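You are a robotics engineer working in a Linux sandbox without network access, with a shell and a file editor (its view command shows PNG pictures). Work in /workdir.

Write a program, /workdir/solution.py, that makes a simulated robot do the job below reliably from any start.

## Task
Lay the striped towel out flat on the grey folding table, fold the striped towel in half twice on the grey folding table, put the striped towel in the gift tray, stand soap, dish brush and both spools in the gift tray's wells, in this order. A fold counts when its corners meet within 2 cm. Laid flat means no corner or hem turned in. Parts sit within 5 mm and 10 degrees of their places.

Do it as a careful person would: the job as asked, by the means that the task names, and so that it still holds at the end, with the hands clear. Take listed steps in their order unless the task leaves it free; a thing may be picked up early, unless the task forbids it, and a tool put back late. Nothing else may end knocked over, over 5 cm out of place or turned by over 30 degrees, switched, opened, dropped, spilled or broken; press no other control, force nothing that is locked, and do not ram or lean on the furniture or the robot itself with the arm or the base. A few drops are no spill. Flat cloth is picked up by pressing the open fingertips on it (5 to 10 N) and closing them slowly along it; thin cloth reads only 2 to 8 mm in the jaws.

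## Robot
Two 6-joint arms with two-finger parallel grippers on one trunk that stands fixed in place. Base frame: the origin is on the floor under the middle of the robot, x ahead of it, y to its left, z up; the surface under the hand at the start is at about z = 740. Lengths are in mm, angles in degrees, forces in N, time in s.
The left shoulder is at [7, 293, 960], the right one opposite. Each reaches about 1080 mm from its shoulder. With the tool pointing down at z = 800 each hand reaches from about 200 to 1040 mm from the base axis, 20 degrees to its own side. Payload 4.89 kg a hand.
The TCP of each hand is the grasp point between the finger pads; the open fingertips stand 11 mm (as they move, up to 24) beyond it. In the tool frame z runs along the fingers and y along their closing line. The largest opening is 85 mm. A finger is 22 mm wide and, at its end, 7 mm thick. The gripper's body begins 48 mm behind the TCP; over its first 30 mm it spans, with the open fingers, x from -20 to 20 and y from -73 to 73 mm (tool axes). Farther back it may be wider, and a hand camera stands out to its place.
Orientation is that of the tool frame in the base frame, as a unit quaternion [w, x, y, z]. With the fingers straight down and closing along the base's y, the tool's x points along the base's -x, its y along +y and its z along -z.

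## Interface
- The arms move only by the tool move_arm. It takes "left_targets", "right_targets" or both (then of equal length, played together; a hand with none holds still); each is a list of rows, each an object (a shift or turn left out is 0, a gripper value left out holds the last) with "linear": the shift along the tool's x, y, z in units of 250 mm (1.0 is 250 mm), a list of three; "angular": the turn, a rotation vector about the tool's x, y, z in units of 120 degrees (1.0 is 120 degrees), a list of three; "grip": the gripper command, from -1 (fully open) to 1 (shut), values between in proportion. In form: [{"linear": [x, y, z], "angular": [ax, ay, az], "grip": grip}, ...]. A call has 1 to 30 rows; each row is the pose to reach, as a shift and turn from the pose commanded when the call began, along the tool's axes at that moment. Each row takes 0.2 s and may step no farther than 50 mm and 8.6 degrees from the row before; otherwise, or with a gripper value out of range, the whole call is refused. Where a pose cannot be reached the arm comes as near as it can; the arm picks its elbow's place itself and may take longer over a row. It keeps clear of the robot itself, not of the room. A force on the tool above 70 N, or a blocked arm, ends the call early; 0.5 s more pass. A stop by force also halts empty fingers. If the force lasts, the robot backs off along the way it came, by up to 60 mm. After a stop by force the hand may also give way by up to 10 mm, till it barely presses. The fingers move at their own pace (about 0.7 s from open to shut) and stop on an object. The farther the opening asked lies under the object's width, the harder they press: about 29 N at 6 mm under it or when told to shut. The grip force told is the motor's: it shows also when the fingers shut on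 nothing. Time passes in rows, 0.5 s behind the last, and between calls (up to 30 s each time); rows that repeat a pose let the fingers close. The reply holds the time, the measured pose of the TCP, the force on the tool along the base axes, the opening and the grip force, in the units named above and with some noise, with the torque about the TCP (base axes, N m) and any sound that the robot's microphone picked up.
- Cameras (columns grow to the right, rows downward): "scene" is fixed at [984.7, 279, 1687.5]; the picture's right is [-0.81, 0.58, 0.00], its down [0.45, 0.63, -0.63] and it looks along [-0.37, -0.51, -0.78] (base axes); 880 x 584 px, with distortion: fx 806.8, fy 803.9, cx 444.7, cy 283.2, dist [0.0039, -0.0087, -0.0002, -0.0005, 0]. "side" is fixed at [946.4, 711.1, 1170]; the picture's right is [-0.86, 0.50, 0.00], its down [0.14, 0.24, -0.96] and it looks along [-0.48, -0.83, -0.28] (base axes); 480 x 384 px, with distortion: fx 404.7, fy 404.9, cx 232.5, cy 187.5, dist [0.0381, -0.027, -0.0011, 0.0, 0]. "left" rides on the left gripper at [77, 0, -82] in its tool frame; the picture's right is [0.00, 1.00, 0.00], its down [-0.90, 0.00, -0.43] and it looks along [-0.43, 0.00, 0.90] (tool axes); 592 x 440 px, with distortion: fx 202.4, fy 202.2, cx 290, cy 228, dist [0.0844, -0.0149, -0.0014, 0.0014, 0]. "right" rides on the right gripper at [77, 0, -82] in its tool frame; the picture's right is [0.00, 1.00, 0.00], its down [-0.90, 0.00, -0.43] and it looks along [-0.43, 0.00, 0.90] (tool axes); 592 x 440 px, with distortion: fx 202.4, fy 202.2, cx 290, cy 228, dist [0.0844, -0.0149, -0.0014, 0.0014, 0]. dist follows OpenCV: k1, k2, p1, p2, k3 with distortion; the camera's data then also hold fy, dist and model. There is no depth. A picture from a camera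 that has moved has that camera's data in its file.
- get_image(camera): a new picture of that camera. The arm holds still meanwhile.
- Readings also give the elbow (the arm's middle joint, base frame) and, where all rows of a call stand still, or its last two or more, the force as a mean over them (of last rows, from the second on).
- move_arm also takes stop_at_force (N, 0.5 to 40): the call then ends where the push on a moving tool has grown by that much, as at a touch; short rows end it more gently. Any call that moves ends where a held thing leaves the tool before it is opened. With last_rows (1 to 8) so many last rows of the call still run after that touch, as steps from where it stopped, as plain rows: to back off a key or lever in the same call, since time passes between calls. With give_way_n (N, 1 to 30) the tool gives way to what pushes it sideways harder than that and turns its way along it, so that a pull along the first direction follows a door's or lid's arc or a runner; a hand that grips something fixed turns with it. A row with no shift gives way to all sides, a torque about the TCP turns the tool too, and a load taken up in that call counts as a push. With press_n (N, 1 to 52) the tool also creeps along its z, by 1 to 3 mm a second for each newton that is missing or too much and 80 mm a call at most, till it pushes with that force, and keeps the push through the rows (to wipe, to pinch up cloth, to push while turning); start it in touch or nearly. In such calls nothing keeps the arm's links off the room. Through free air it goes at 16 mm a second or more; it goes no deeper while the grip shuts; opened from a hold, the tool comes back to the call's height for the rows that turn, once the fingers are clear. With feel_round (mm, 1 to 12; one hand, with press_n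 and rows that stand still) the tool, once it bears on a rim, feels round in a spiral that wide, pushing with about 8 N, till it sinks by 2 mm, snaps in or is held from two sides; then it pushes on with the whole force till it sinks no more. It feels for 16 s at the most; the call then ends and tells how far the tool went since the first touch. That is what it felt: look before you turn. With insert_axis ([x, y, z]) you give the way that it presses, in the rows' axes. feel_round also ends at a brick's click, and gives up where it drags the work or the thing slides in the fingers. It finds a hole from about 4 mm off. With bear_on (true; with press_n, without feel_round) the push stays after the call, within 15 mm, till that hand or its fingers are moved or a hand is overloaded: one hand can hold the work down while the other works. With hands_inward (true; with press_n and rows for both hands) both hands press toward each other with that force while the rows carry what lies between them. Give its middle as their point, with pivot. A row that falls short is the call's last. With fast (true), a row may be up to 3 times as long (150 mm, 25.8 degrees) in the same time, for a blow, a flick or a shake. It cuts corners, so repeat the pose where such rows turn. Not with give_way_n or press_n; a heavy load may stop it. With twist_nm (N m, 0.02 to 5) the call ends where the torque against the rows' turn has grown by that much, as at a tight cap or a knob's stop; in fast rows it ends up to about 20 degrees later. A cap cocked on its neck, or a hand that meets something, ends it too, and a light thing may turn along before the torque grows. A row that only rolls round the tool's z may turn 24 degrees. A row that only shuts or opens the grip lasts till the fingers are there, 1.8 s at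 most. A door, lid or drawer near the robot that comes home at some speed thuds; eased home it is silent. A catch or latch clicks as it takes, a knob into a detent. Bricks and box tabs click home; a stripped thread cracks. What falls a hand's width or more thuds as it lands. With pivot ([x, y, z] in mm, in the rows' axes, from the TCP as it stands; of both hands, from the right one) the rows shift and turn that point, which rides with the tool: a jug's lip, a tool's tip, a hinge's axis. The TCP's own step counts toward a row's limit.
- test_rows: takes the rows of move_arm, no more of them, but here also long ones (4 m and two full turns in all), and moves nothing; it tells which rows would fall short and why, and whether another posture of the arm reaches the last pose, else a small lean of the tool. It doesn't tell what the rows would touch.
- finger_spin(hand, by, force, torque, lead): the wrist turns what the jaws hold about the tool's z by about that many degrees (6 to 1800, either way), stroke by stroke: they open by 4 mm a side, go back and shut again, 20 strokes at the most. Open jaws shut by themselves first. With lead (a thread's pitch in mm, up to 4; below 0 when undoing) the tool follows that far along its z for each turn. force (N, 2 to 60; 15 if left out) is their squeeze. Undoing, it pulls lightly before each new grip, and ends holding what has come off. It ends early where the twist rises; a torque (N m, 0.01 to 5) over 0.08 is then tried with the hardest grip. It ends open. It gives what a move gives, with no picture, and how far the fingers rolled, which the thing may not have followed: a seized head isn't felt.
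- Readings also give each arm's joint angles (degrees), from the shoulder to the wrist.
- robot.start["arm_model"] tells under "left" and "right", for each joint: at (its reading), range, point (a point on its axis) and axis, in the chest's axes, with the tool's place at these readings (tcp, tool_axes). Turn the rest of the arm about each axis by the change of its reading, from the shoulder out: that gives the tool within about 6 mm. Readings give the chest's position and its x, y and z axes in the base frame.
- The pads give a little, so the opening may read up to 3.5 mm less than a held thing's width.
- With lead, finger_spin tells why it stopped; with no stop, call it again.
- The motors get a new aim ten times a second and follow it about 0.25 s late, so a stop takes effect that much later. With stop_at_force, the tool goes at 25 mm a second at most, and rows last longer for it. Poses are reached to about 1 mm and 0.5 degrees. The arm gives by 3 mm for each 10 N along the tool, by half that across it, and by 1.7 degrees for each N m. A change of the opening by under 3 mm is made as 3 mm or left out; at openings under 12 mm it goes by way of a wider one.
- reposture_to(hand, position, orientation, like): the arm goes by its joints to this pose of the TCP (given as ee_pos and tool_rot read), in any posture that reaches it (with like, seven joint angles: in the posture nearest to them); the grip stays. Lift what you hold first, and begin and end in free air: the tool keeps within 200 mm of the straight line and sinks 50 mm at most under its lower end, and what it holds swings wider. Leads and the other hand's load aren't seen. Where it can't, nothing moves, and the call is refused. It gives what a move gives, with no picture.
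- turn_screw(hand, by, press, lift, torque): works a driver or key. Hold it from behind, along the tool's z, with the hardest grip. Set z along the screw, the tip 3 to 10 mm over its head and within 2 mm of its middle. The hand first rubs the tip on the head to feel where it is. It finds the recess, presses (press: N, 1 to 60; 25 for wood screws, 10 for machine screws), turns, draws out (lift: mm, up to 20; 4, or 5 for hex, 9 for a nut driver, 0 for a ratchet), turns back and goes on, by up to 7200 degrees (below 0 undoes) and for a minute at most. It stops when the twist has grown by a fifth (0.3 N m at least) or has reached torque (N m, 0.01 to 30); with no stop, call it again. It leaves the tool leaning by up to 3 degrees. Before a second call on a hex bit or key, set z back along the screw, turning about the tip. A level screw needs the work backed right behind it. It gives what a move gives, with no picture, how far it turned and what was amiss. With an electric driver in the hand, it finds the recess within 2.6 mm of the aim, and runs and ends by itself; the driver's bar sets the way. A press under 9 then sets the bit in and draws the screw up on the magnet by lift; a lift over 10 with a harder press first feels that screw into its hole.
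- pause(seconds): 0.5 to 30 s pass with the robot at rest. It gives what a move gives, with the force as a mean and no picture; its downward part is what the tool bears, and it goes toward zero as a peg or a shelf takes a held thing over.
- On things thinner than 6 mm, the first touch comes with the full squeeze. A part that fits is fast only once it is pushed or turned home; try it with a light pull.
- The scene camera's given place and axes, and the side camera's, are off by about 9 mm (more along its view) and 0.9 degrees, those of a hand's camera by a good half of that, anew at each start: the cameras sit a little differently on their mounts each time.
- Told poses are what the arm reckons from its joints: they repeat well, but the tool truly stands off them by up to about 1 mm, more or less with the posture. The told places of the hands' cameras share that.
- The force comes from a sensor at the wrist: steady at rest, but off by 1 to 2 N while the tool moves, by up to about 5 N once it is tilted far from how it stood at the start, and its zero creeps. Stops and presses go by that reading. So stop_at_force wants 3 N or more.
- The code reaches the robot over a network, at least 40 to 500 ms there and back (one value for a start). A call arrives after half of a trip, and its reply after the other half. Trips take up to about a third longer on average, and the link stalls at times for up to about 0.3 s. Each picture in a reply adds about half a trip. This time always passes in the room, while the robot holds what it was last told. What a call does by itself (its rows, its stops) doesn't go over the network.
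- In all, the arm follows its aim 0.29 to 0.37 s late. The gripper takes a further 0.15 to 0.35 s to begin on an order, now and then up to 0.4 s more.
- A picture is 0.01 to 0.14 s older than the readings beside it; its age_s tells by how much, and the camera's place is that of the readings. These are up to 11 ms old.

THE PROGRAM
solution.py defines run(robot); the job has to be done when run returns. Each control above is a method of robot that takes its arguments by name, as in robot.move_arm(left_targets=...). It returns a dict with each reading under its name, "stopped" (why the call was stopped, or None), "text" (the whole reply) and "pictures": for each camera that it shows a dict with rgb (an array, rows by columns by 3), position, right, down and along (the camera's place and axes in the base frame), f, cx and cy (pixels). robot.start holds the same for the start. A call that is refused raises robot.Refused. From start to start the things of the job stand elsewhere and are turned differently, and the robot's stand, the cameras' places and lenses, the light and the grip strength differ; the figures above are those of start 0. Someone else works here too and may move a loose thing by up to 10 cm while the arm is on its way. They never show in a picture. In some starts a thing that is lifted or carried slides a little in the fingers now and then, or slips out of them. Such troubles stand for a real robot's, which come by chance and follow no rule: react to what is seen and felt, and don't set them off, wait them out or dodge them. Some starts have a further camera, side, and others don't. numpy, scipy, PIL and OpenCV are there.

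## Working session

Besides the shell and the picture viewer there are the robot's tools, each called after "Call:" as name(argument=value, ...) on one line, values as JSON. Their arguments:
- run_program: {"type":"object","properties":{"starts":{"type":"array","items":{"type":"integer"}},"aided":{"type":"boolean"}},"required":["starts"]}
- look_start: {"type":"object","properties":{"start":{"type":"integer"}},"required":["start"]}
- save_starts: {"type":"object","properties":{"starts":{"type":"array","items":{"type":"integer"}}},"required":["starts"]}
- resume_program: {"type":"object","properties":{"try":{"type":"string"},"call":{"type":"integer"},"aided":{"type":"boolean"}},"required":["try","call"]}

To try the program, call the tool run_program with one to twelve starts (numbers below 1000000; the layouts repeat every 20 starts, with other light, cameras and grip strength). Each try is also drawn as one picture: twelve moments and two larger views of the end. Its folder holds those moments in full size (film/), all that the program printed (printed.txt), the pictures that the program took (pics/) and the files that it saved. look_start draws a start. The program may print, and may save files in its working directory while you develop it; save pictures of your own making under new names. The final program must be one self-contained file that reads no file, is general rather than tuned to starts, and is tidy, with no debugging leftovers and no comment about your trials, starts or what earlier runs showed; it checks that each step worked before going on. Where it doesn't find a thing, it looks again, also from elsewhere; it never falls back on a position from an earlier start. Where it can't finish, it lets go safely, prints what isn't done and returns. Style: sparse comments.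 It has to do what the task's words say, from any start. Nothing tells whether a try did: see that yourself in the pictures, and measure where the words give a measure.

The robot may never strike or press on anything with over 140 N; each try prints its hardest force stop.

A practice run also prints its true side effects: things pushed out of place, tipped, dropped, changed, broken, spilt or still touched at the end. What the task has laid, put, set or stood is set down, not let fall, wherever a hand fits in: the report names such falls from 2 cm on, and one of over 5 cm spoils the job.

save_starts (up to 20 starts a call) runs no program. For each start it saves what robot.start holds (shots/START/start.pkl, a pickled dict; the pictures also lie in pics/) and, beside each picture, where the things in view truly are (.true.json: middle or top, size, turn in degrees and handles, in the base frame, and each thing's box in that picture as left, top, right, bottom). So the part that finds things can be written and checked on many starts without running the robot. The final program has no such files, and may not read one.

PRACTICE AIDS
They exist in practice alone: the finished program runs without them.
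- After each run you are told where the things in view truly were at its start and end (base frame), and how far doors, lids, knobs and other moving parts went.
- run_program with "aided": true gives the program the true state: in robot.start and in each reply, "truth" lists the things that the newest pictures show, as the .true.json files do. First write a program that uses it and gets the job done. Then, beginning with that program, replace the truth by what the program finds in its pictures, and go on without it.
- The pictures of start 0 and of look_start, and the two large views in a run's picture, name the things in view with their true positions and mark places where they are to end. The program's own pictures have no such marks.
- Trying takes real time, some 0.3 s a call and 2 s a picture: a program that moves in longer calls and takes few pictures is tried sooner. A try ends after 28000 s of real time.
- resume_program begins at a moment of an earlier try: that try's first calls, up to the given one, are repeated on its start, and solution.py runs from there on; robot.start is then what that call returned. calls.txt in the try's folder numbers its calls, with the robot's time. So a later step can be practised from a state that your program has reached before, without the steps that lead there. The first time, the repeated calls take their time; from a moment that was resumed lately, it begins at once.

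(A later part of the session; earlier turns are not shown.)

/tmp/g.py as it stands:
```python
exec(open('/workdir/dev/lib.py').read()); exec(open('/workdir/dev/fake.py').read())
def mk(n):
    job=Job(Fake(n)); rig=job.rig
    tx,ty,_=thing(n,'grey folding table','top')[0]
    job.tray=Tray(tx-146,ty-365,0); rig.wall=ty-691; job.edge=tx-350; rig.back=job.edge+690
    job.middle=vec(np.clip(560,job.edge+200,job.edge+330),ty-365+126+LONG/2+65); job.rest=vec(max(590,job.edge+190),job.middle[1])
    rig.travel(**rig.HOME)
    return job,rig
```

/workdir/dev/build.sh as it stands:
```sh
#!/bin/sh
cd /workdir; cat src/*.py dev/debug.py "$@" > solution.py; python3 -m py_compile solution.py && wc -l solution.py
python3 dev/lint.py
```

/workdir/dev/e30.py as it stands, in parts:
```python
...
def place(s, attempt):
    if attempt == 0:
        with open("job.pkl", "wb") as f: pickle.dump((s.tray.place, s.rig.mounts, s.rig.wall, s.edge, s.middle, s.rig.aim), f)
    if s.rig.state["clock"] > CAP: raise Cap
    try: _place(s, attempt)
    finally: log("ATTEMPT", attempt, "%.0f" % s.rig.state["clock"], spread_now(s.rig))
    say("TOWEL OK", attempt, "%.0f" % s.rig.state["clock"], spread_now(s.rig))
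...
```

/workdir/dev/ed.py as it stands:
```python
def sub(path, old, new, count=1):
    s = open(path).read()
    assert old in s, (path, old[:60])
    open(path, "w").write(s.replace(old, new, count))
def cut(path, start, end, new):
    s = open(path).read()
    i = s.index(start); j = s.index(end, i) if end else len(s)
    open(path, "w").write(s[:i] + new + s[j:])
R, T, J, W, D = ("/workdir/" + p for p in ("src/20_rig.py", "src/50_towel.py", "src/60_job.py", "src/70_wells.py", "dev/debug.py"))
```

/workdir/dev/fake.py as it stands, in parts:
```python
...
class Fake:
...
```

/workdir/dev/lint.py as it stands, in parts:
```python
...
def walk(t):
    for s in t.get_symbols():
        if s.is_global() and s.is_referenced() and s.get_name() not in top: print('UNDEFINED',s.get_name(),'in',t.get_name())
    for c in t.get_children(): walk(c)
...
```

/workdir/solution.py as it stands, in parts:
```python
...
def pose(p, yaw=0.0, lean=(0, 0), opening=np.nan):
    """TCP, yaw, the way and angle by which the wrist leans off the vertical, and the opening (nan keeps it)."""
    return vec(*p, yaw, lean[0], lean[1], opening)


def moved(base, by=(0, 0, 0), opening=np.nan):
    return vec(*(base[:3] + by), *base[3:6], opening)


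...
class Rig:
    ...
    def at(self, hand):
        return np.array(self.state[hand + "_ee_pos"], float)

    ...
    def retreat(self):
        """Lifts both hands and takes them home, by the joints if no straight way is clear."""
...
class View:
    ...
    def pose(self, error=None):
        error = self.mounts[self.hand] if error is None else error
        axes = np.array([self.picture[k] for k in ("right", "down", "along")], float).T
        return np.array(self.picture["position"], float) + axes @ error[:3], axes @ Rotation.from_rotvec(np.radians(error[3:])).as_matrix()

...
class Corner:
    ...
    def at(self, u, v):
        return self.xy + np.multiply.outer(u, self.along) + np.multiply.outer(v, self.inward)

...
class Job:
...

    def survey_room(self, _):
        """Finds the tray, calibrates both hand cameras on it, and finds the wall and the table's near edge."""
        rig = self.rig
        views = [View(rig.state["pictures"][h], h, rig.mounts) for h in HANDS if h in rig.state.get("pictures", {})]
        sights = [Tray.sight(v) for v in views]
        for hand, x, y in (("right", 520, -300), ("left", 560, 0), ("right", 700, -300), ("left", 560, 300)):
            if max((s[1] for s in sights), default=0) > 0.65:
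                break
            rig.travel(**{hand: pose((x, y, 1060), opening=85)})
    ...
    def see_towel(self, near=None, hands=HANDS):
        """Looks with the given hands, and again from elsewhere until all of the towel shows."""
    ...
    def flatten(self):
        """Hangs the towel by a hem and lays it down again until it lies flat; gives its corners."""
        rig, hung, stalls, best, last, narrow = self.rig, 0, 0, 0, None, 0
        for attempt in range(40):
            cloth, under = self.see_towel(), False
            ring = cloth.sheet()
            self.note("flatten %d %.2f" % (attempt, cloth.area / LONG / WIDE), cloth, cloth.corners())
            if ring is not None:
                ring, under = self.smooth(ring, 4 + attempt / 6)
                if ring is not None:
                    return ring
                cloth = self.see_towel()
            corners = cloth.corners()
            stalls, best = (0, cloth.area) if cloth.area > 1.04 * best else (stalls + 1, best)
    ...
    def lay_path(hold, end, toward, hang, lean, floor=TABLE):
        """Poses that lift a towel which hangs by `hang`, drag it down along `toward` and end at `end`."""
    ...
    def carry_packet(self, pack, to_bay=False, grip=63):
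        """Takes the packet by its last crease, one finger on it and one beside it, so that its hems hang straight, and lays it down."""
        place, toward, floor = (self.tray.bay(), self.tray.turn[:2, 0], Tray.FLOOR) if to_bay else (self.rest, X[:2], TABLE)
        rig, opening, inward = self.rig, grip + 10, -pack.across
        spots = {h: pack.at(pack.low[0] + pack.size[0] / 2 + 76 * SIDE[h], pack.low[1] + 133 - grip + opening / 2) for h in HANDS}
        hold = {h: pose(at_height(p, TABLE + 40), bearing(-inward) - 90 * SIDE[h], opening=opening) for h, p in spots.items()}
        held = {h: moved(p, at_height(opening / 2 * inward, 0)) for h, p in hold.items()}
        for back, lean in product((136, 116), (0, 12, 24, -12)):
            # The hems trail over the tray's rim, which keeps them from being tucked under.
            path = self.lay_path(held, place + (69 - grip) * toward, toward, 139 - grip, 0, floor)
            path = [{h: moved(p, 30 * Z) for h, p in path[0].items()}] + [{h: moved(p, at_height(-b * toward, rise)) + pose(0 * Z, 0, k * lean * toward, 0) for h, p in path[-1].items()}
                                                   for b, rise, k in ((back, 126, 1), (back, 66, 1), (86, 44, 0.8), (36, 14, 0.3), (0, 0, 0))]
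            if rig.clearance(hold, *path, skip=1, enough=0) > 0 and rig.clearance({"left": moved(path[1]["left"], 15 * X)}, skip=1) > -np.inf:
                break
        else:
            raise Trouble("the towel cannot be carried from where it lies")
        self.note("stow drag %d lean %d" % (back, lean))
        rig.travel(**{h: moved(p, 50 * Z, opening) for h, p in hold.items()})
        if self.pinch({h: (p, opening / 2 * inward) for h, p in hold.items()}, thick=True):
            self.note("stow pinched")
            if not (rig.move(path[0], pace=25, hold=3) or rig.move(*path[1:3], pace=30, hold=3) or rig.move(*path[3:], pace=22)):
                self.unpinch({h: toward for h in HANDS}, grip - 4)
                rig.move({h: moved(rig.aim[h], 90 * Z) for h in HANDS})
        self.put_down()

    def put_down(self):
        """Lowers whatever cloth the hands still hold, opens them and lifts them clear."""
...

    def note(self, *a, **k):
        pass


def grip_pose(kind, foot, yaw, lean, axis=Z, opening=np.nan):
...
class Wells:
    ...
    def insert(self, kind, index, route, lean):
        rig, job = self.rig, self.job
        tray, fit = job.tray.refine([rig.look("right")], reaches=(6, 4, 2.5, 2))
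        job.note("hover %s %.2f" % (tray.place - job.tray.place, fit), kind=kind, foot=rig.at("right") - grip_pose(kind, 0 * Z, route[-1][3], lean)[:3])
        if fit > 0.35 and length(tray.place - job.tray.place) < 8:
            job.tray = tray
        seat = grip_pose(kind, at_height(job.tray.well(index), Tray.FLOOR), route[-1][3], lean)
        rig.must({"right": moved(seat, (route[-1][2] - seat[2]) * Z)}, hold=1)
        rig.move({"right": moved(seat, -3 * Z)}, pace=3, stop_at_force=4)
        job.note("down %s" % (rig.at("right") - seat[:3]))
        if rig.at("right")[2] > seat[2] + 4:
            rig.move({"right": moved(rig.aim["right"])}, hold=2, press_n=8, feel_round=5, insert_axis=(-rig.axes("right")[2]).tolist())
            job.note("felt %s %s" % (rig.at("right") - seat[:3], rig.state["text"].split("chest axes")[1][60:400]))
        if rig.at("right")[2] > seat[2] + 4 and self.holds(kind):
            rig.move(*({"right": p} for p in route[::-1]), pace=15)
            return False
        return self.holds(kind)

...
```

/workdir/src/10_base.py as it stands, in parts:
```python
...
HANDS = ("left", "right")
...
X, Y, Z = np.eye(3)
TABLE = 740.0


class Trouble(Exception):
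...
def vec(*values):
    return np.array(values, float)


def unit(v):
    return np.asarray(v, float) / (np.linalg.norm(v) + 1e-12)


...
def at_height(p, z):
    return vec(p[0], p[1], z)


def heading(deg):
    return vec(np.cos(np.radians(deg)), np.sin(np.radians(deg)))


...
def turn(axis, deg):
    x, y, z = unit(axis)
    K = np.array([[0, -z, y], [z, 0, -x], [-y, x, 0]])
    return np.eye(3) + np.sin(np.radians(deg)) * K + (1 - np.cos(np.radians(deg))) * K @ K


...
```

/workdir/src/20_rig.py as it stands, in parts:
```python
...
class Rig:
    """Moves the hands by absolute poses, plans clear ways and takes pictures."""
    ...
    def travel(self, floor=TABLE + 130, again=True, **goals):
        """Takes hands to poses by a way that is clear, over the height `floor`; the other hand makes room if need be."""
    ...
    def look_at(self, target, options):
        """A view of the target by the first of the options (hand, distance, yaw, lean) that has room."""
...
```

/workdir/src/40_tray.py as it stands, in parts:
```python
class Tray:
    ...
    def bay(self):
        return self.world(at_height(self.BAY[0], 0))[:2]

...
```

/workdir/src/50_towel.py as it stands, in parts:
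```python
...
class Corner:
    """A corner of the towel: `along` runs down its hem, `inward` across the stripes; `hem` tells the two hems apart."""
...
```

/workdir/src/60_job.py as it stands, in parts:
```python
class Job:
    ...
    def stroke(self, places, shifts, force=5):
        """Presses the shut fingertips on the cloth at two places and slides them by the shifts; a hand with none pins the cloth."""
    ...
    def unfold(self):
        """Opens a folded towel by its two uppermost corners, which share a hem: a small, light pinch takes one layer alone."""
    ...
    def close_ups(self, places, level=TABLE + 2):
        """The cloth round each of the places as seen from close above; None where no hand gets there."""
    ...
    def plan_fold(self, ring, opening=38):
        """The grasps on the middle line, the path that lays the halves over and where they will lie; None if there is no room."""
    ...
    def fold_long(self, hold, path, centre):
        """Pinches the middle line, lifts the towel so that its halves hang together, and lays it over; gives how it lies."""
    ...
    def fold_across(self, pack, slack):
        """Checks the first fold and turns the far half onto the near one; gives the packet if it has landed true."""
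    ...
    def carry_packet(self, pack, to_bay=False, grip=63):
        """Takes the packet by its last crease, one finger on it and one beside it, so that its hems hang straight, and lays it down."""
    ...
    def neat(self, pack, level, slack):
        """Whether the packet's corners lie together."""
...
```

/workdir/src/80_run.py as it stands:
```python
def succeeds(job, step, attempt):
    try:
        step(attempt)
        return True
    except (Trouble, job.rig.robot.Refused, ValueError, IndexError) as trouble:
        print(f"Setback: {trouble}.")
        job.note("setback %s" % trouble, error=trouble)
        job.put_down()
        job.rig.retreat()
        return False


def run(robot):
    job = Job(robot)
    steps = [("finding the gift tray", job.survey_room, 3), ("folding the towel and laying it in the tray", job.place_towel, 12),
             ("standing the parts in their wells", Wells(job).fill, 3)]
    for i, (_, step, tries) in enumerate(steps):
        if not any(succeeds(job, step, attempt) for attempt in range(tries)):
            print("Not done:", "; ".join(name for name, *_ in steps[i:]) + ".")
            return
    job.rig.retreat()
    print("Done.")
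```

```bash
cd /workdir && cat > /tmp/g4.py <<'E'
exec(open('/tmp/g.py').read())
rng=np.random.default_rng(int(sys.argv[1])); done=set()
RealPack=Pack
def fakepack(mid,size,a=0):
    p=RealPack.__new__(RealPack); p.along,p.across=heading(90+a),heading(a); m=vec(mid@p.along,mid@p.across); p.size=vec(*size); p.low,p.high=m-p.size/2,m+p.size/2; p.middle=mid; return p
class Cloth:
    def __init__(s,*a,**k): pass
    def top_corner(s,g,r): return Corner(g.xy,g.along,g.inward,0,0.95)
Rig.look=lambda s,h: object()
Fake.force=None
Rig.force=lambda s,h: vec(0,0,10)
Rig.width=lambda s,h: max(s.state[h+'_gripper_width'],4.5)
for n in range(20):
  job,rig=mk(n); key=(job.edge,job.tray.place[1])
  if key in done: continue
  done.add(key); out=[]; notes=[]
  job.note=lambda t,**k: notes.append(t.split('lean')[1] if 'flight' in t else t[9:]) if 'lean' in t else None
  def sp(near,level,seek=True):
      if not rig.look_at(at_height(near,level),[(h,290,0,(lean,0)) for lean in (0,-20) for h in HANDS[::-1]]): notes.append('NOVIEW')
      return fakepack(near+rng.uniform(-8,8,2)*seek,(196,263) if level==TABLE+5 else (196,112),rng.uniform(-4,4))
  job.see_pack=sp
  for k in range(2):
    try:
      rig.travel(**rig.HOME); notes.clear()
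      c=job.middle+rng.uniform(-20,20,2); a=rng.uniform(-4,4)
      ring=c+np.array([[132,-196],[132,196],[-132,196],[-132,-196]])@turn(Z,a)[:2,:2].T
      if None in job.close_ups(ring): notes.append('NOCLOSE')
      for i,j in combinations(range(4),2):
          inner=ring+12*np.array([unit(c-p) for p in ring]); d=10*unit(ring[i]-ring[j])
          if not job.stroke(inner[[i,j]],[d,-d]): notes.append('NOSTROKE%d%d'%(i,j))
      pack=job.fold_across(job.fold_long(*job.plan_fold(ring)),99)
      job.carry_packet(pack); pack=sp(job.rest,750); job.neat(pack,752,9); job.carry_packet(pack,to_bay=True); pack=sp(job.tray.bay(),755,False); job.neat(pack,752,9)
      job.carry_packet(pack); pack=sp(job.rest,750)
      job.see_towel=lambda: None; Pack=lambda c: pack; sl=job.stretch_and_lay; job.stretch_and_lay=lambda s: notes.append('unf')
      job.unfold(); job.stretch_and_lay=sl
      out.append('/'.join(notes))
    except Trouble as e: out.append('/'.join(notes)+' TROUBLE %s'%e)
  print(n,key[0],key[1],' | '.join(out))
E
(python3 /tmp/g4.py 0 > /tmp/o0 2>&1 & python3 /tmp/g4.py 1 > /tmp/o1 2>&1; wait); cut -c1-260 /tmp/o0 /tmp/o1
```

```text
0 338.0 -312.0  50/ 136 lean 0/ 136 lean 0/ 136 lean 0/unf |  50/ 136 lean 0/ 136 lean 0/ 136 lean 0/unf
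fake: unreachable right [471.  356.  972.4] 0.0 [-0. -0.]
fake: unreachable right [471.  356.  972.4] 0.0 [-0. -0.]
fake: unreachable right [471.  356.  972.4] 0.0 [-0. -0.]
fake: unreachable right [471.  356.  972.4] 0.0 [-0. -0.]
fake: unreachable right [471.  356.  972.4] 0.0 [-0. -0.]
fake: unreachable right [471.  356.  972.4] 0.0 [-0. -0.]
fake: unreachable right [471.  356.  972.4] 0.0 [-0. -0.]
fake: unreachable right [471.  356.  972.4] 0.0 [-0. -0.]
fake: unreachable right [471.  356.  972.4] 0.0 [-0. -0.]
fake: unreachable right [471.  356.  972.4] 0.0 [-0. -0.]
fake: unreachable right [471.  356.  972.4] 0.0 [-0. -0.]
fake: unreachable right [471.  356.  972.4] 0.0 [-0. -0.]
fake: unreachable right [471.  356.  972.4] 0.0 [-0. -0.]
fake: unreachable right [471.  356.  972.4] 0.0 [-0. -0.]
fake: unreachable right [471.  356.  972.4] 0.0 [-0. -0.]
fake: unreachable right [471.  356.  972.4] 0.0 [-0. -0.]
fake: unreachable right [471.  356.  972.4] 0.0 [-0. -0.]
fake: unreachable right [471.  356.  972.4] 0.0 [-0. -0.]
1 388.0 -262.0  50/ 136 lean 0/ 136 lean 0/ 136 lean 0/unf |  50/ 136 lean 0/ 136 lean 0/ 136 lean 0/unf
3 438.0 -262.0  50/ 136 lean 0/ 136 lean 0/ 136 lean 0/unf |  50/ 136 lean 0/ 136 lean 0/ 136 lean 0/unf
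4 338.0 -262.0  50/ 136 lean 0/ 136 lean 0/ 136 lean 0/unf |  50/ 136 lean 0/ 136 lean 0/ 136 lean 0/unf
7 288.0 -312.0  50/ 136 lean 0/ 136 lean 0/ 136 lean 0/unf |  50/ 136 lean 0/ 136 lean 0/ 136 lean 0/unf
12 388.0 -312.0  50/ 136 lean 0/ 136 lean 0/ 136 lean 0/unf |  50/ 136 lean 0/ 136 lean 0/ 136 lean 0/unf
13 388.0 -362.0  50/ 136 lean 0/ 136 lean 0/ 136 lean 0/unf |  50/ 136 lean 0/ 136 lean 0/ 136 lean 0/unf
14 288.0 -262.0  50/ 136 lean 0/ 136 lean 0/ 136 lean 0/unf |  50/ 136 lean 0/ 136 lean 0/ 136 lean 0/unf
16 238.0 -262.0  50/ 136 lean 0/ 136 lean 0/ 136 lean 0/unf |  50/ 136 lean 0/ 136 lean 0/ 136 lean 0/unf
0 338.0 -312.0  50/ 136 lean 0/ 136 lean 0/ 136 lean 0/unf |  50/ 136 lean 0/ 136 lean 0/ 136 lean 0/unf
fake: unreachable right [471.  356.  972.4] 0.0 [-0. -0.]
fake: unreachable right [471.  356.  972.4] 0.0 [-0. -0.]
fake: unreachable right [471.  356.  972.4] 0.0 [-0. -0.]
fake: unreachable right [471.  356.  972.4] 0.0 [-0. -0.]
fake: unreachable right [471.  356.  972.4] 0.0 [-0. -0.]
fake: unreachable right [471.  356.  972.4] 0.0 [-0. -0.]
fake: unreachable right [471.  356.  972.4] 0.0 [-0. -0.]
fake: unreachable right [471.  356.  972.4] 0.0 [-0. -0.]
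fake: unreachable right [471.  356.  972.4] 0.0 [-0. -0.]
fake: unreachable right [471.  356.  972.4] 0.0 [-0. -0.]
fake: unreachable right [471.  356.  972.4] 0.0 [-0. -0.]
fake: unreachable right [471.  356.  972.4] 0.0 [-0. -0.]
fake: unreachable right [471.  356.  972.4] 0.0 [-0. -0.]
fake: unreachable right [471.  356.  972.4] 0.0 [-0. -0.]
fake: unreachable right [471.  356.  972.4] 0.0 [-0. -0.]
fake: unreachable right [471.  356.  972.4] 0.0 [-0. -0.]
fake: unreachable right [471.  356.  972.4] 0.0 [-0. -0.]
fake: unreachable right [471.  356.  972.4] 0.0 [-0. -0.]
1 388.0 -262.0  50/ 136 lean 0/ 136 lean 0/ 136 lean 0/unf |  50/ 136 lean 0/ 136 lean 0/ 136 lean 0/unf
3 438.0 -262.0  50/ 136 lean 0/ 136 lean 0/ 136 lean 0/unf |  50/ 136 lean 0/ 136 lean 0/ 136 lean 0/unf
4 338.0 -262.0  50/ 136 lean 0/ 136 lean 0/ 136 lean 0/unf |  50/ 136 lean 0/ 136 lean 0/ 136 lean 0/unf
7 288.0 -312.0  50/ 136 lean 0/ 136 lean 0/ 136 lean 0/unf |  50/ 136 lean 0/ 136 lean 0/ 136 lean 0/unf
12 388.0 -312.0  50/ 136 lean 0/ 136 lean 0/ 136 lean 0/unf |  50/ 136 lean 0/ 136 lean 0/ 136 lean 0/unf
13 388.0 -362.0  50/ 136 lean 0/ 136 lean 0/ 136 lean 0/unf |  50/ 136 lean 0/ 136 lean 0/ 136 lean 0/unf
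14 288.0 -262.0  50/ 136 lean 0/ 136 lean 0/ 136 lean 0/unf |  50/ 136 lean 0/ 136 lean 0/ 136 lean 0/unf
16 238.0 -262.0  50/ 136 lean 0/ 136 lean 0/ 136 lean 0/unf |  50/ 136 lean 0/ 136 lean 0/ 136 lean 0/unf
```

```bash
cd /workdir && cat src/30_camera.py src/40_tray.py; cat dev/lint.py
```

```text
class View:
    """A hand camera's picture, with the pose corrected by the estimated error of its mount."""

    def __init__(self, picture, hand, mounts, opening=85.0):
        self.picture, self.hand, self.mounts, self.limit = picture, hand, mounts, vec(np.inf, np.inf)
        self.rgb = np.asarray(picture["rgb"])
        self.K = np.array([[picture["f"], 0, picture["cx"]], [0, picture["fy"], picture["cy"]], [0, 0, 1]], float)
        self.dist = np.array(picture["dist"], float)
        self.log = np.log(self.rgb.astype(np.float32) + 8)
        self.free = np.zeros(self.rgb.shape[:2], np.uint8)
        self.free[2:-2, 2:-2] = 1
        inner, outer = 0.9 * opening - 22, 0.9 * opening + 62
        for s in (-1, 1):
            outline = [(inner, 0), (outer - 18, 0), (outer + 25, 55), (330, 130), (330, 230), (0, 230), (0, 95), (inner + 15, 95)]
            cv2.fillPoly(self.free, [np.int32([(picture["cx"] + s * u, picture["cy"] + 8 + v) for u, v in outline])], 0)

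    @cached_property
    def chroma(self):
        """Hue and warmth, measured from the grey of the table. Shade and wood differ from that grey in warmth alone."""
        values = self.log[..., ::2] - self.log[..., 1:2]
        some = values[self.free > 0][::23]
        grey = np.median(some[some[:, 0] - some[:, 1] < np.percentile(some[:, 0] - some[:, 1], 15) + 0.22], axis=0)
        return np.float32((values - grey) @ [[0.83, 0.55], [0.55, -0.83]])

    def masked(self, parts, on_wood):
        """This view without the parts, and blind to warmth if it is to show something against wood."""
        view = copy(self)
        view.free, view.limit = self.free.copy(), vec(np.inf, 0 if on_wood else np.inf)
        for _, uv in (outline for part in parts for outline in part.outlines(self)):
            if np.abs(uv).max() < 2000:
                hull = cv2.convexHull(np.int32(uv))
                cv2.polylines(cv2.fillConvexPoly(view.free, hull, 0), [hull], True, 0, 7)
        return view

    def pose(self, error=None):
        error = self.mounts[self.hand] if error is None else error
        axes = np.array([self.picture[k] for k in ("right", "down", "along")], float).T
        return np.array(self.picture["position"], float) + axes @ error[:3], axes @ Rotation.from_rotvec(np.radians(error[3:])).as_matrix()

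    def project(self, points, error=None):
        position, axes = self.pose(error)
        d = (np.asarray(points, float) - position) @ axes
        x, y = (d[..., i] / np.maximum(d[..., 2], 1e-3) for i in (0, 1))
        k1, k2, p1, p2, k3 = self.dist
        r2 = np.minimum(x * x + y * y, 4.5)
        s = 1 + r2 * (k1 + r2 * (k2 + r2 * k3))
        u, v = x * s + 2 * p1 * x * y + p2 * (r2 + 2 * x * x), y * s + p1 * (r2 + 2 * y * y) + 2 * p2 * x * y
        return np.stack([self.K[0, 2] + self.K[0, 0] * u, self.K[1, 2] + self.K[1, 1] * v], -1)

    def sample(self, image, points):
        uv = np.clip(self.project(points), -9, 9999).astype(np.float32)
        values = cv2.remap(image, uv[..., 0], uv[..., 1], cv2.INTER_LINEAR)
        return values, cv2.remap(self.free, uv[..., 0], uv[..., 1], cv2.INTER_NEAREST) > 0


class Grid:
    """A level raster over the table: rows run along x, columns along y."""

    def __init__(self, centre, half, step):
        self.step = step
        self.origin = np.asarray(centre[:2], float) - half
        self.shape = tuple((2 * np.broadcast_to(half, 2) / step).astype(int) + 1)

    def xy(self, cells):
        return self.origin + self.step * np.asarray(cells, float)

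    def cell(self, xy):
        return (np.asarray(xy, float)[..., :2] - self.origin) / self.step

    def points(self, z):
        xy = self.xy(np.moveaxis(np.indices(self.shape), 0, -1))
        return np.dstack([xy, np.full(self.shape, z)])


def find_edges(view, image, points, normals, reach):
    """Pixels near the given points where the image rises most steeply along the normals."""
    uv = view.project(points)
    way = view.project(points + normals) - uv
    offsets = np.linspace(-reach, reach, 33)
    offsets = np.r_[2 * offsets[0] - offsets[1], offsets, 2 * offsets[-1] - offsets[-2]]
    values, seen = view.sample(image, points[:, None] + offsets[:, None] * normals[:, None])
    slope = (values[:, 2:] - values[:, :-2]) / (offsets[2] - offsets[0])
    slope = ndimage.gaussian_filter1d(slope, 1.5, axis=1, mode="nearest")
    best = (slope * np.exp(-0.5 * (offsets[1:-1] / reach) ** 2)).argmax(1).clip(1, 31)
    before, peak, after = (slope[np.arange(len(best)), best + i] for i in (-1, 0, 1))
    shift = offsets[best + 1] + (offsets[1] - offsets[0]) * np.clip((before - after) / np.minimum(before - 2 * peak + after, -1e-9) / 2, -1, 1)
    along = view.project(points + np.cross(normals, Z)) - uv
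    across = along[:, ::-1] * (1, -1) / (np.linalg.norm(along, axis=1)[:, None] + 1e-9)
    steep = peak / (np.abs((way * across).sum(1)) + 1e-9)
    valid = seen.all(1) & (best > 1) & (best < 31)
    return view.project(points + shift[:, None] * normals), across, np.where(valid, steep, 0), seen.all(1)


class Tray:
    """The gift tray; in its own frame the wells lie along the +x side, the largest at +y."""

    PLATE, RIM, FLOOR = TABLE + 19, TABLE + 23, TABLE + 5
    BAY = vec(-33.7, 0), vec(86, 119)
    WELLS = [(vec(89, y), r) for y, r in ((85.6, 28), (15.7, 23.5), (-44.2, 17.5), (-96, 17.5))]

    def __init__(self, x, y, yaw):
        self.place, self.turn = vec(x, y, yaw), turn(Z, yaw)

    def world(self, points):
        return np.asarray(points, float) @ self.turn.T + at_height(self.place, 0)

    def local(self, points):
        return (np.asarray(points, float)[..., :2] - self.place[:2]) @ self.turn[:2, :2]

    def distance(self, points):
        return np.linalg.norm(np.maximum(np.abs(self.local(points)) - 126, 0), axis=-1)

    def depth_in_bay(self, points):
        return (self.BAY[1] - np.abs(self.local(points) - self.BAY[0])).min(-1)

    def bay(self):
        return self.world(at_height(self.BAY[0], 0))[:2]

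    def well(self, index):
        return self.world(at_height(self.WELLS[index][0], self.PLATE))

    @classmethod
    def edges(cls):
        """Points on the upper edges of the wells and the bay, and the ways to their brighter side."""
        ring = np.array([at_height(heading(a), 0) for a in range(0, 360, 12)])
        points, normals = [at_height(c, cls.PLATE) + r * ring for c, r in cls.WELLS], [ring] * 4
        middle, half = (at_height(v, 0) for v in cls.BAY)
        for normal, z in ((X, cls.PLATE), (-X, cls.RIM), (Y, cls.RIM), (-Y, cls.RIM)):
            points.append(middle + z * Z + half * (normal + np.linspace(-0.88, 0.88, 22)[:, None] * np.cross(normal, Z)))
            normals.append(np.tile(normal, (22, 1)))
        return np.vstack(points), np.vstack(normals)

    def refine(self, views, mounts=None, reaches=(16, 10, 6, 3, 2.5)):
        """The tray fitted to the views, and the share of its edges found; given `mounts`, these are fitted too."""
        points, normals = self.edges()
        images = [cv2.GaussianBlur(v.log.mean(2), (0, 0), 0.7) for v in views]
        x = np.concatenate([self.place] + [mounts[h] for h in HANDS if mounts])
        prior = 0.3 / np.tile([4, 4, 6, 0.5, 0.5, 0.5], 2)[:len(x) - 3]

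        def misses(x):
            errors, world = dict(zip(HANDS, x[3:].reshape(-1, 6))), Tray(*x[:3]).world(points)
            return np.concatenate([x[3:] * prior] + [
                ((v.project(world, errors.get(v.hand)) - uv) * across).sum(1) * np.minimum(steep / 0.08, 1) * (steep > 0.02)
                for v, (uv, across, steep, _) in zip(views, found)])

        for reach in reaches:
            tray = Tray(*x[:3])
            found = [find_edges(v, image, tray.world(points), normals @ tray.turn.T, reach) for v, image in zip(views, images)]
            x = least_squares(misses, x, loss="cauchy", f_scale=reach / 8, max_nfev=15, x_scale=([5, 5, 1] + [5, 5, 5, 1, 1, 1] * 2)[:len(x)]).x
            if mounts:
                mounts.update(zip(HANDS, x[3:].reshape(2, 6)))
        hits = (np.abs(misses(x)[len(prior):]) < 1) & (np.concatenate([f[2] for f in found]) > 0.02)
        return Tray(*x[:3]), hits.sum() / max(sum(f[3].sum() for f in found), 90)

    @classmethod
    def sight(cls, view):
        """Finds the tray in one view as a wooden square with the right edges."""
        grid = Grid(view.pose()[0] * (0, 1, 0) + 650 * X, vec(480, 620), 6)
        colour, seen = view.sample(view.log, grid.points(cls.PLATE))
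        wood, seen = np.clip(colour[..., 0] - colour[..., 2], 0, 0.8) * seen, seen.astype(np.float32)
        cells, best = np.moveaxis(np.indices((71, 71)) - 35, 0, -1) * grid.step, (-1, None, 0)
        for yaw in range(-45, 45, 5):
            size = np.abs(cells @ turn(Z, yaw)[:2, :2]).max(2)
            kernels = [np.float32(k / k.sum()) for k in (size < 122, (size > 130) & (size < 150))]
            (inner, shown), (outer, round_shown) = ([cv2.filter2D(m, -1, k, borderType=cv2.BORDER_CONSTANT) for m in (wood, seen)] for k in kernels)
            score = (inner / np.maximum(shown, 0.6) - outer / np.maximum(round_shown, 0.01)) * (round_shown > 0.4)
            if score.max() > best[0]:
                best = score.max(), grid.xy(np.unravel_index(score.argmax(), score.shape)), yaw
        return max((cls(*best[1], best[2] + k).refine([view]) for k in (0, 90, 180, -90)), key=lambda fit: fit[1])


import ast, builtins, sys
src=open('/workdir/solution.py').read(); tree=ast.parse(src)
defined=set(dir(builtins))
for n in ast.walk(tree):
    if isinstance(n,(ast.FunctionDef,ast.ClassDef)): defined.add(n.name)
    elif isinstance(n,ast.Name) and isinstance(n.ctx,ast.Store): defined.add(n.id)
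    elif isinstance(n,ast.arg): defined.add(n.arg)
    elif isinstance(n,ast.alias): defined.add((n.asname or n.name).split('.')[0])
    elif isinstance(n,ast.ExceptHandler) and n.name: defined.add(n.name)
import symtable
top={s.get_name() for s in symtable.symtable(src,'s','exec').get_symbols() if s.is_assigned() or s.is_imported() or s.is_namespace()}|set(dir(builtins))
def walk(t):
    for s in t.get_symbols():
        if s.is_global() and s.is_referenced() and s.get_name() not in top: print('UNDEFINED',s.get_name(),'in',t.get_name())
    for c in t.get_children(): walk(c)
walk(symtable.symtable(src,'s','exec'))
attrs={n.attr for n in ast.walk(tree) if isinstance(n,ast.Attribute) and isinstance(n.ctx,ast.Store)}|defined
for n in ast.walk(tree):
    if isinstance(n,ast.Attribute) and isinstance(n.value,ast.Name) and n.value.id in('self','job','rig','pack','cloth','kind','part','tray','Tray') and n.attr not in attrs: print('ATTR?',n.value.id,n.attr,n.lineno)
```

```bash
cd /workdir && grep -n "tray \[" runs/083_start261/log.txt | cut -c1-90 | head; grep -n "NOTE" runs/083_start261/log.txt | cut -c1-170 | head -50; grep -h "NOTE.*\(felt\|down\)" runs/083_*/log.txt | cut -c1-60 | awk '{printf "%s; ", $0} END{print ""}' | sed 's/NOTE //g' | cut -c1-1500
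```

```text
219:TOWEL 331s tray [ 0.1 -0.3  0. ] 0.99 [[506, 212, 742], [508, 210, 741], [534, 224, 74
470:TOWEL 747s tray [-0.3 -0.   0. ] 0.99 [[520, 221, 741], [517, 221, 743], [517, 220, 74
505:NOTE 792 tray [0.2 0.2 0. ] 0.96 
531:NOTE 831 tray [ 0.7 -0.3  0.1] 0.91 
554:NOTE 862 tray [0.2 0.  0.1] 0.93 
580:NOTE 895 tray [ 0.9 -0.4 -0.3] 0.88 
612:NOTE 955 tray [  1.2 -10.5  -1.1] 0.82 
638:NOTE 989 tray [ 0.8  0.2 -0. ] 0.75 
664:NOTE 1024 tray [ 0.6 -0.1  0. ] 0.79 
505:NOTE 792 tray [0.2 0.2 0. ] 0.96 
506:NOTE 792 survey [False, False, False, False] [('soap', [782.0, -385.0, 757.0], 0, 0.94), ('dish brush', [697.0, -490.0, 772.0], 0, 0.91), ('spool', [510.0, -517.0, 76
509:NOTE 800 close [-1.7  0.4  0. ] 0.90 y-119 l30 t0 z14 true-est [ 1.6 -0.   0. ] tilt 0
513:NOTE 806 gripped 52.4 true-est [0.6 1.  0. ] tilt 0
517:NOTE 813 hover [-1.2  0.  -0.1] 0.74 true-est [1.3 0.  0.1] tilt 0
520:NOTE 818 down [ 0.4  0.1 -0. ] 
531:NOTE 831 tray [ 0.7 -0.3  0.1] 0.91 
532:NOTE 831 survey [True, False, False, False] [('dish brush', [696.0, -489.0, 772.0], 0, 0.84), ('spool', [568.0, -480.0, 765.0], 0, 0.97), ('spool', [509.0, -518.0, 76
535:NOTE 836 close [-0.6  0.8  0. ] 0.87 y-89 l30 t0 z14 true-est [ 1.8 -0.6 -0.5] tilt 0
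539:NOTE 842 gripped 43.5 true-est [-0.2 -0.6 -0.5] tilt 0
554:NOTE 862 tray [0.2 0.  0.1] 0.93 
555:NOTE 862 survey [True, False, False, False] [('dish brush', [762.0, -438.0, 772.0], 0, 0.89), ('spool', [568.0, -480.0, 765.0], 0, 0.92), ('spool', [510.0, -518.0, 76
558:NOTE 865 close [-0.4  1.3  0. ] 0.82 y-89 l10 t0 z14 true-est [ 0.8 -0.3 -0.5] tilt 0
562:NOTE 872 gripped 43.5 true-est [-0.2 -0.3  0.5] tilt 0
566:NOTE 877 hover [-0.6  0.3  0.3] 0.49 true-est [-0.6 -0.9 -0.5] tilt 1
569:NOTE 882 down [-0.2  0.2  0.3] 
580:NOTE 895 tray [ 0.9 -0.4 -0.3] 0.88 
581:NOTE 895 survey [True, True, False, False] [('spool', [569.0, -480.0, 765.0], 0, 0.97), ('spool', [510.0, -518.0, 765.0], 0, 0.97)] 
584:NOTE 899 close [-1.7  0.8  0. ] 0.97 y-89 l20 t0 z14 true-est [ 1.2 -0.7  0. ] tilt 0
588:NOTE 906 gripped 31.2 true-est [ 0.2 -0.7  0. ] tilt 0
592:NOTE 912 hover [-1.   0.7 -0.1] 0.83 true-est [  0.5  -5.3 -13.3] tilt 0
595:NOTE 915 down [ 0.1 -0.4 27.9] 
597:NOTE 933 felt [-2.6 -5.1 24.5]  
612:NOTE 955 tray [  1.2 -10.5  -1.1] 0.82 
613:NOTE 955 survey [True, True, False, False] [('spool', [510.0, -517.0, 765.0], 0, 0.95), ('spool', [566.0, -484.0, 765.0], 0, 0.96)] 
616:NOTE 959 close [-1.2 -0.   0. ] 0.97 y-89 l20 t0 z14 true-est [ 1.7 -0.9  0. ] tilt 0
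620:NOTE 965 gripped 31.2 true-est [-0.3 -0.9  0. ] tilt 0
624:NOTE 972 hover [-1.5 -0.8 -0.1] 0.79 true-est [ 0.1 -1.   0.3] tilt 0
627:NOTE 977 down [ 0.1 -0.1  0.2] 
638:NOTE 989 tray [ 0.8  0.2 -0. ] 0.75 
639:NOTE 989 survey [True, True, False, True] [('spool', [509.0, -518.0, 765.0], 0, 0.97)] 
642:NOTE 992 close [-1.  -0.3  0. ] 0.98 y-89 l30 t0 z14 true-est [0.9 0.5 0. ] tilt 0
646:NOTE 998 gripped 31.9 true-est [-0.1  1.5  0. ] tilt 0
650:NOTE 1006 hover [-0.8  0.2  0.1] 0.54 true-est [0.1 1.3 0.4] tilt 1
653:NOTE 1011 down [ 0.4 -0.4  0.3] 
664:NOTE 1024 tray [ 0.6 -0.1  0. ] 0.79 
665:NOTE 1024 survey [True, True, True, True] [] 
762 down [ 0.3 -0.3 13.7] ; 766 felt [0.2 1.  0.6] d in row 3 (right hand): it sank; 822 down [ 0.  -0.2  0.2] ; 861 down [ 0.4  0.8 -0.5] ; 903 down [0.3 0.9 0.4] ; 818 down [ 0.4  0.1 -0. ] ; 882 down [-0.2  0.2  0.3] ; 915 down [ 0.1 -0.4 27.9] ; 933 felt [-2.6 -5.1 24.5]  ; 977 down [ 0.1 -0.1  0.2] ; 1011 down [ 0.4 -0.4  0.3] ; 627 down [ 0.2 -0.2 -0.2] ; 664 down [0.2 0.1 0.2] ; 701 down [ 0.  -0.2 -0.5] ; 741 down [ 0.1  0.1 -0.2] ; 369 down [ 0.6 -0.7  0.6] ; 406 down [ 0.3 -0.7  0.8] ; 441 down [-0.2  0.2  0. ] ; 480 down [ 0.3  0.8 -0.2] ; 383 down [-0.9 -0.3 -0.6] ; 420 down [ 0.9 -0.4 -0.1] ; 456 down [-0.1  0.2  0.2] ; 499 down [ 0.6  0.6 -0.6] ; 1223 down [0.1 0.5 0.2] ; 1262 down [0.  0.3 2.6] ; 1300 down [ 0.5 -0.2  0.2] ; 1343 down [-0.2 -0.5 -0.1] ; 358 down [-0.3 -0.1  0.5] ; 396 down [ 0.9 -0.4 -0. ] ; 431 down [ 0.3  0.  -0.1] ; 471 down [-0.4  0.2 -0.8] ; 
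```

```bash
cd /workdir && python3 - <<'E'
exec(open('/workdir/dev/ed.py').read())
sub(W,"        if rig.at(\"right\")[2] > seat[2] + 4:\n","        if 4 < rig.at(\"right\")[2] - seat[2] < 22:\n")
sub('/workdir/src/10_base.py',"TABLE = 740.0\n","TABLE = 740.0\nPATIENCE = 6000  # seconds after which nothing is begun anew\n")
sub(J,'''        for attempt in range(40):
            cloth, under = self.see_towel(), False
''','''        for attempt in filter(self.has_time, range(40)):
            cloth, under = self.see_towel(), False
''')
sub(J,'''    def survey_room(self, _):''','''    def has_time(self, attempt):
        return attempt == 0 or self.rig.state["clock"] < PATIENCE

    def survey_room(self, _):''')
sub('/workdir/src/80_run.py',"for attempt in range(tries)):","for attempt in filter(job.has_time, range(tries))):")
sub('/workdir/src/80_run.py','''def succeeds(job, step, attempt):
''','''def succeeds(job, step, attempt):
    """Runs a step; whatever goes wrong in it, the hands let go and draw back."""
''')
sub('/workdir/src/80_run.py',"except (Trouble, job.rig.robot.Refused, ValueError, IndexError) as trouble:","except Exception as trouble:")
sub('/workdir/src/80_run.py','''        job.put_down()
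        job.rig.retreat()
        return False''','''        with suppress(job.rig.robot.Refused):
            job.put_down()
            job.rig.retreat()
        return False''')
sub(J,'''            path = [{h: moved(p, 30 * Z) for h, p in path[0].items()}] + [{h: moved(p, at_height(-b * toward, rise)) + pose(0 * Z, 0, k * lean * toward, 0) for h, p in path[-1].items()}
                                                   for b, rise, k in ((back, 126, 1), (back, 66, 1), (86, 44, 0.8), (36, 14, 0.3), (0, 0, 0))]
''','''            path = [{h: moved(p, 30 * Z) for h, p in lift.items()}]
            path += [{h: pose(p[:3] + at_height(-b * toward, rise), p[3], k * lean * toward) for h, p in end.items()}
                     for b, rise, k in ((back, 126, 1), (back, 66, 1), (86, 44, 0.8), (36, 14, 0.3), (0, 0, 0))]
''')
sub(J,'''            path = self.lay_path(held, place + (69 - grip) * toward, toward, 139 - grip, 0, floor)
''','')
sub(J,'''        for back, lean in product((136, 116), (0, 12, 24, -12)):
''','''        lift, *_, end = self.lay_path(held, place + (69 - grip) * toward, toward, 139 - grip, 0, floor)
        for back, lean in product((136, 116), (0, 12, 24, -12)):
''')
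E
cat > dev/final.sh <<'E'
#!/bin/sh
cd /workdir; python3 - <<'P'
import glob,re
s=''.join(open(f).read() for f in sorted(glob.glob('src/*.py')))
s=s.replace('''
    def note(self, *a, **k):
        pass
''','')
s=re.sub(r'(?m)^ *(self|job|self\.job)\.note\(.*\n','',s)
s=re.sub(r'\n{4,}','\n\n\n',s).rstrip('\n')+'\n'
assert 'note' not in s
open('solution.py','w').write(s)
P
python3 -m py_compile solution.py && wc -l solution.py; python3 dev/lint.py; awk 'length>150' solution.py | wc -l; grep -n "#" solution.py | cut -c1-170
E
sh dev/final.sh; python3 /tmp/g4.py 2 2>&1 | grep -v fake | cut -c1-200; python3 -m pyflakes solution.py 2>&1 | head -3
```

```text
1609 solution.py
17
17:PATIENCE = 6000  # seconds after which nothing is begun anew
1081:        # The last bit goes back and inward, which sweeps the hanging corners out from under the hem.
1118:                # Cloth that is tucked under the towel comes free when the towel is turned over.
1178:        # A slight shear this way brings the lower layer of the first fold out to the far hem, where it has to be pinched.
1348:            # The hems trail over the tray's rim, which keeps them from being tucked under.
1578:            # A part that shows nowhere else may be stuck in its well.
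0 338.0 -312.0  50/ 136 lean 0/ 136 lean 0/ 136 lean 0/unf |  50/ 136 lean 0/ 136 lean 0/ 136 lean 0/unf
1 388.0 -262.0  50/ 136 lean 0/ 136 lean 0/ 136 lean 0/unf |  50/ 136 lean 0/ 136 lean 0/ 136 lean 0/unf
3 438.0 -262.0  50/ 136 lean 0/ 136 lean 0/ 136 lean 0/unf |  50/ 136 lean 0/ 136 lean 0/ 136 lean 0/unf
4 338.0 -262.0  50/ 136 lean 0/ 136 lean 0/ 136 lean 0/unf |  50/ 136 lean 0/ 136 lean 0/ 136 lean 0/unf
7 288.0 -312.0  50/ 136 lean 0/ 136 lean 0/ 136 lean 0/unf |  50/ 136 lean 0/ 136 lean 0/ 136 lean 0/unf
12 388.0 -312.0  50/ 136 lean 0/ 136 lean 0/ 136 lean 0/unf |  50/ 136 lean 0/ 136 lean 0/ 136 lean 0/unf
13 388.0 -362.0  50/ 136 lean 0/ 136 lean 0/ 136 lean 0/unf |  50/ 136 lean 0/ 136 lean 0/ 136 lean 0/unf
14 288.0 -262.0  50/ 136 lean 0/ 136 lean 0/ 136 lean 0/unf |  50/ 136 lean 0/ 136 lean 0/ 136 lean 0/unf
16 238.0 -262.0  50/ 136 lean 0/ 136 lean 0/ 136 lean 0/unf |  50/ 136 lean 0/ 136 lean 0/ 136 lean 0/unf
python3.13: No module named pyflakes
```

```bash
cd /workdir && for f in src/*.py; do awk -v f=$f 'length>150 && !/\.note\(/{print f":"NR": "$0}' $f; done; python3 - <<'E'
import ast,re,collections
src=open('/workdir/solution.py').read(); tree=ast.parse(src)
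cnt=collections.Counter(re.findall(r'\w+',src))
for n in ast.walk(tree):
    if isinstance(n,(ast.FunctionDef,ast.ClassDef)) and cnt[n.name]<2: print('unused def',n.name)
    if isinstance(n,ast.alias) and cnt[n.asname or n.name]<2: print('unused import',n.name)
    if isinstance(n,ast.Attribute) and isinstance(n.ctx,ast.Store) and cnt[n.attr]<2: print('unused attr',n.attr)
    if isinstance(n,ast.FunctionDef):
        st={m.id for m in ast.walk(n) if isinstance(m,ast.Name) and isinstance(m.ctx,ast.Store)}|{a.arg for a in n.args.args}
        ld={m.id for m in ast.walk(n) if isinstance(m,ast.Name) and isinstance(m.ctx,ast.Load)}
        u=st-ld-{'_','self','cls'}
        if u: print('unused',n.name,u)
E
```

```text
src/20_rig.py:181:                     least = min(least, gap(*bodies.values()), (both[:, 1] - both[:, 3]).min() - self.wall, self.back - (both[:, 0] + both[:, 3]).max(),
src/50_towel.py:52:                 fine = cv2.GaussianBlur(np.abs(cv2.GaussianBlur(grey, (0, 0), 0.9 / step) - cv2.GaussianBlur(grey, (0, 0), 2.2 / step)), (0, 0), 2 / step)
src/50_towel.py:193:             pads = [np.mean([self.value(self.mask, near + s * (opening / 2 + 8) * d + k * across) for k in (-9, -4, 0, 4, 9)], axis=0) for s in (-1, 1)]
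src/55_parts.py:106:             values, seen = view.sample(view.chroma, points + out * kind.radius * toward / np.maximum(np.linalg.norm(toward, axis=2, keepdims=True), 60))
src/55_parts.py:108:             likeness = np.float32(np.clip(1 - np.linalg.norm(np.minimum(values, view.limit) - wanted, axis=2) / max(length(wanted), 0.05), 0, 1) * seen)
src/60_job.py:96:         rig.must({h: moved(p, (TABLE + tip_reach(p[6]) + (16 if thick else 7) - p[2]) * Z, p[6]) for h, (p, _) in grasps.items()}, pace=30, hold=thick)
src/60_job.py:102:                     for h, (_, slide) in grasps.items() for p in [rig.aim[h]] for w in [(1 - t) * p[6]]} for t in (0.25, 0.5, 0.75, 1, 1)), press_n=force)
src/60_job.py:193:                 room = rig.clearance(grasps, {h: moved(p, 100 * Z) for h, p in grasps.items()}, self.holding(span, self.middle, 1040), skip=1, enough=5)
src/60_job.py:265:             for _, ends in sorted(pairs, key=lambda p: 0.05 * (p[1][0].hem == last) - p[0]) if narrow < 2 and stalls < 2 + 3 * (best > 0.85 * LONG * WIDE) else ():
src/60_job.py:299:             if rig.clearance({**rig.HOME, "right": first}, {"right": aside}, {"left": moved(seconds[1], 70 * Z, 36)}, {"left": seconds[1]}, skip=1, enough=0) < 0:
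src/60_job.py:326:                 views = {i: rig.look_at(at_height(places[i], level), [(k, 165, 0, (lean, 0)) for lean in (0, -20, 20) for k in (h, HANDS[h == "left"])])
src/60_job.py:340:             seen = [cloth and next((c for c in cloth.corners() if c.score > 0.8 and length(c.xy - p) < 45 and c.inward @ (sheet.mean(0) - p) > 60), None)
src/60_job.py:461:             return [{h: tipped(at_height(p, TABLE + z), p[3], -tilt * lean * goals[h].inward) for h in HANDS for p in [grasps[h] + k * (ends[h] - grasps[h])]}
src/70_wells.py:65:             ways = [[(x, y, rise), *((*via, rise) for via in vias), *[(175, gy, rise), (175, gy, over)] * int(gx < 126), (gx, gy, over)] for vias in detours]
src/70_wells.py:84:             elif self.rig.clearance({"right": grip_pose(kind, at_height(well, Tray.FLOOR), end, lean, Z, 2 * kind.radius + 10)}, things=things, skip=1) > 10:
src/70_wells.py:110:             views = [rig.look_at(part.middle, [("right", far, yaw, lean) for far in (200, 260) for yaw in (-60, 0, -120)]) for lean in ((-25, 5), (0, 25), (20, 10), (0, 0))]
src/70_wells.py:140:             carried = self.holds(kind) and not (rig.move({"right": route[0]}, pace=12) or rig.move(*({"right": p} for p in route[1:]), pace=20, hold=1))
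unused view_pose {'hand'}
unused survey_room {'attempt'}
unused see_pack {'attempt'}
```

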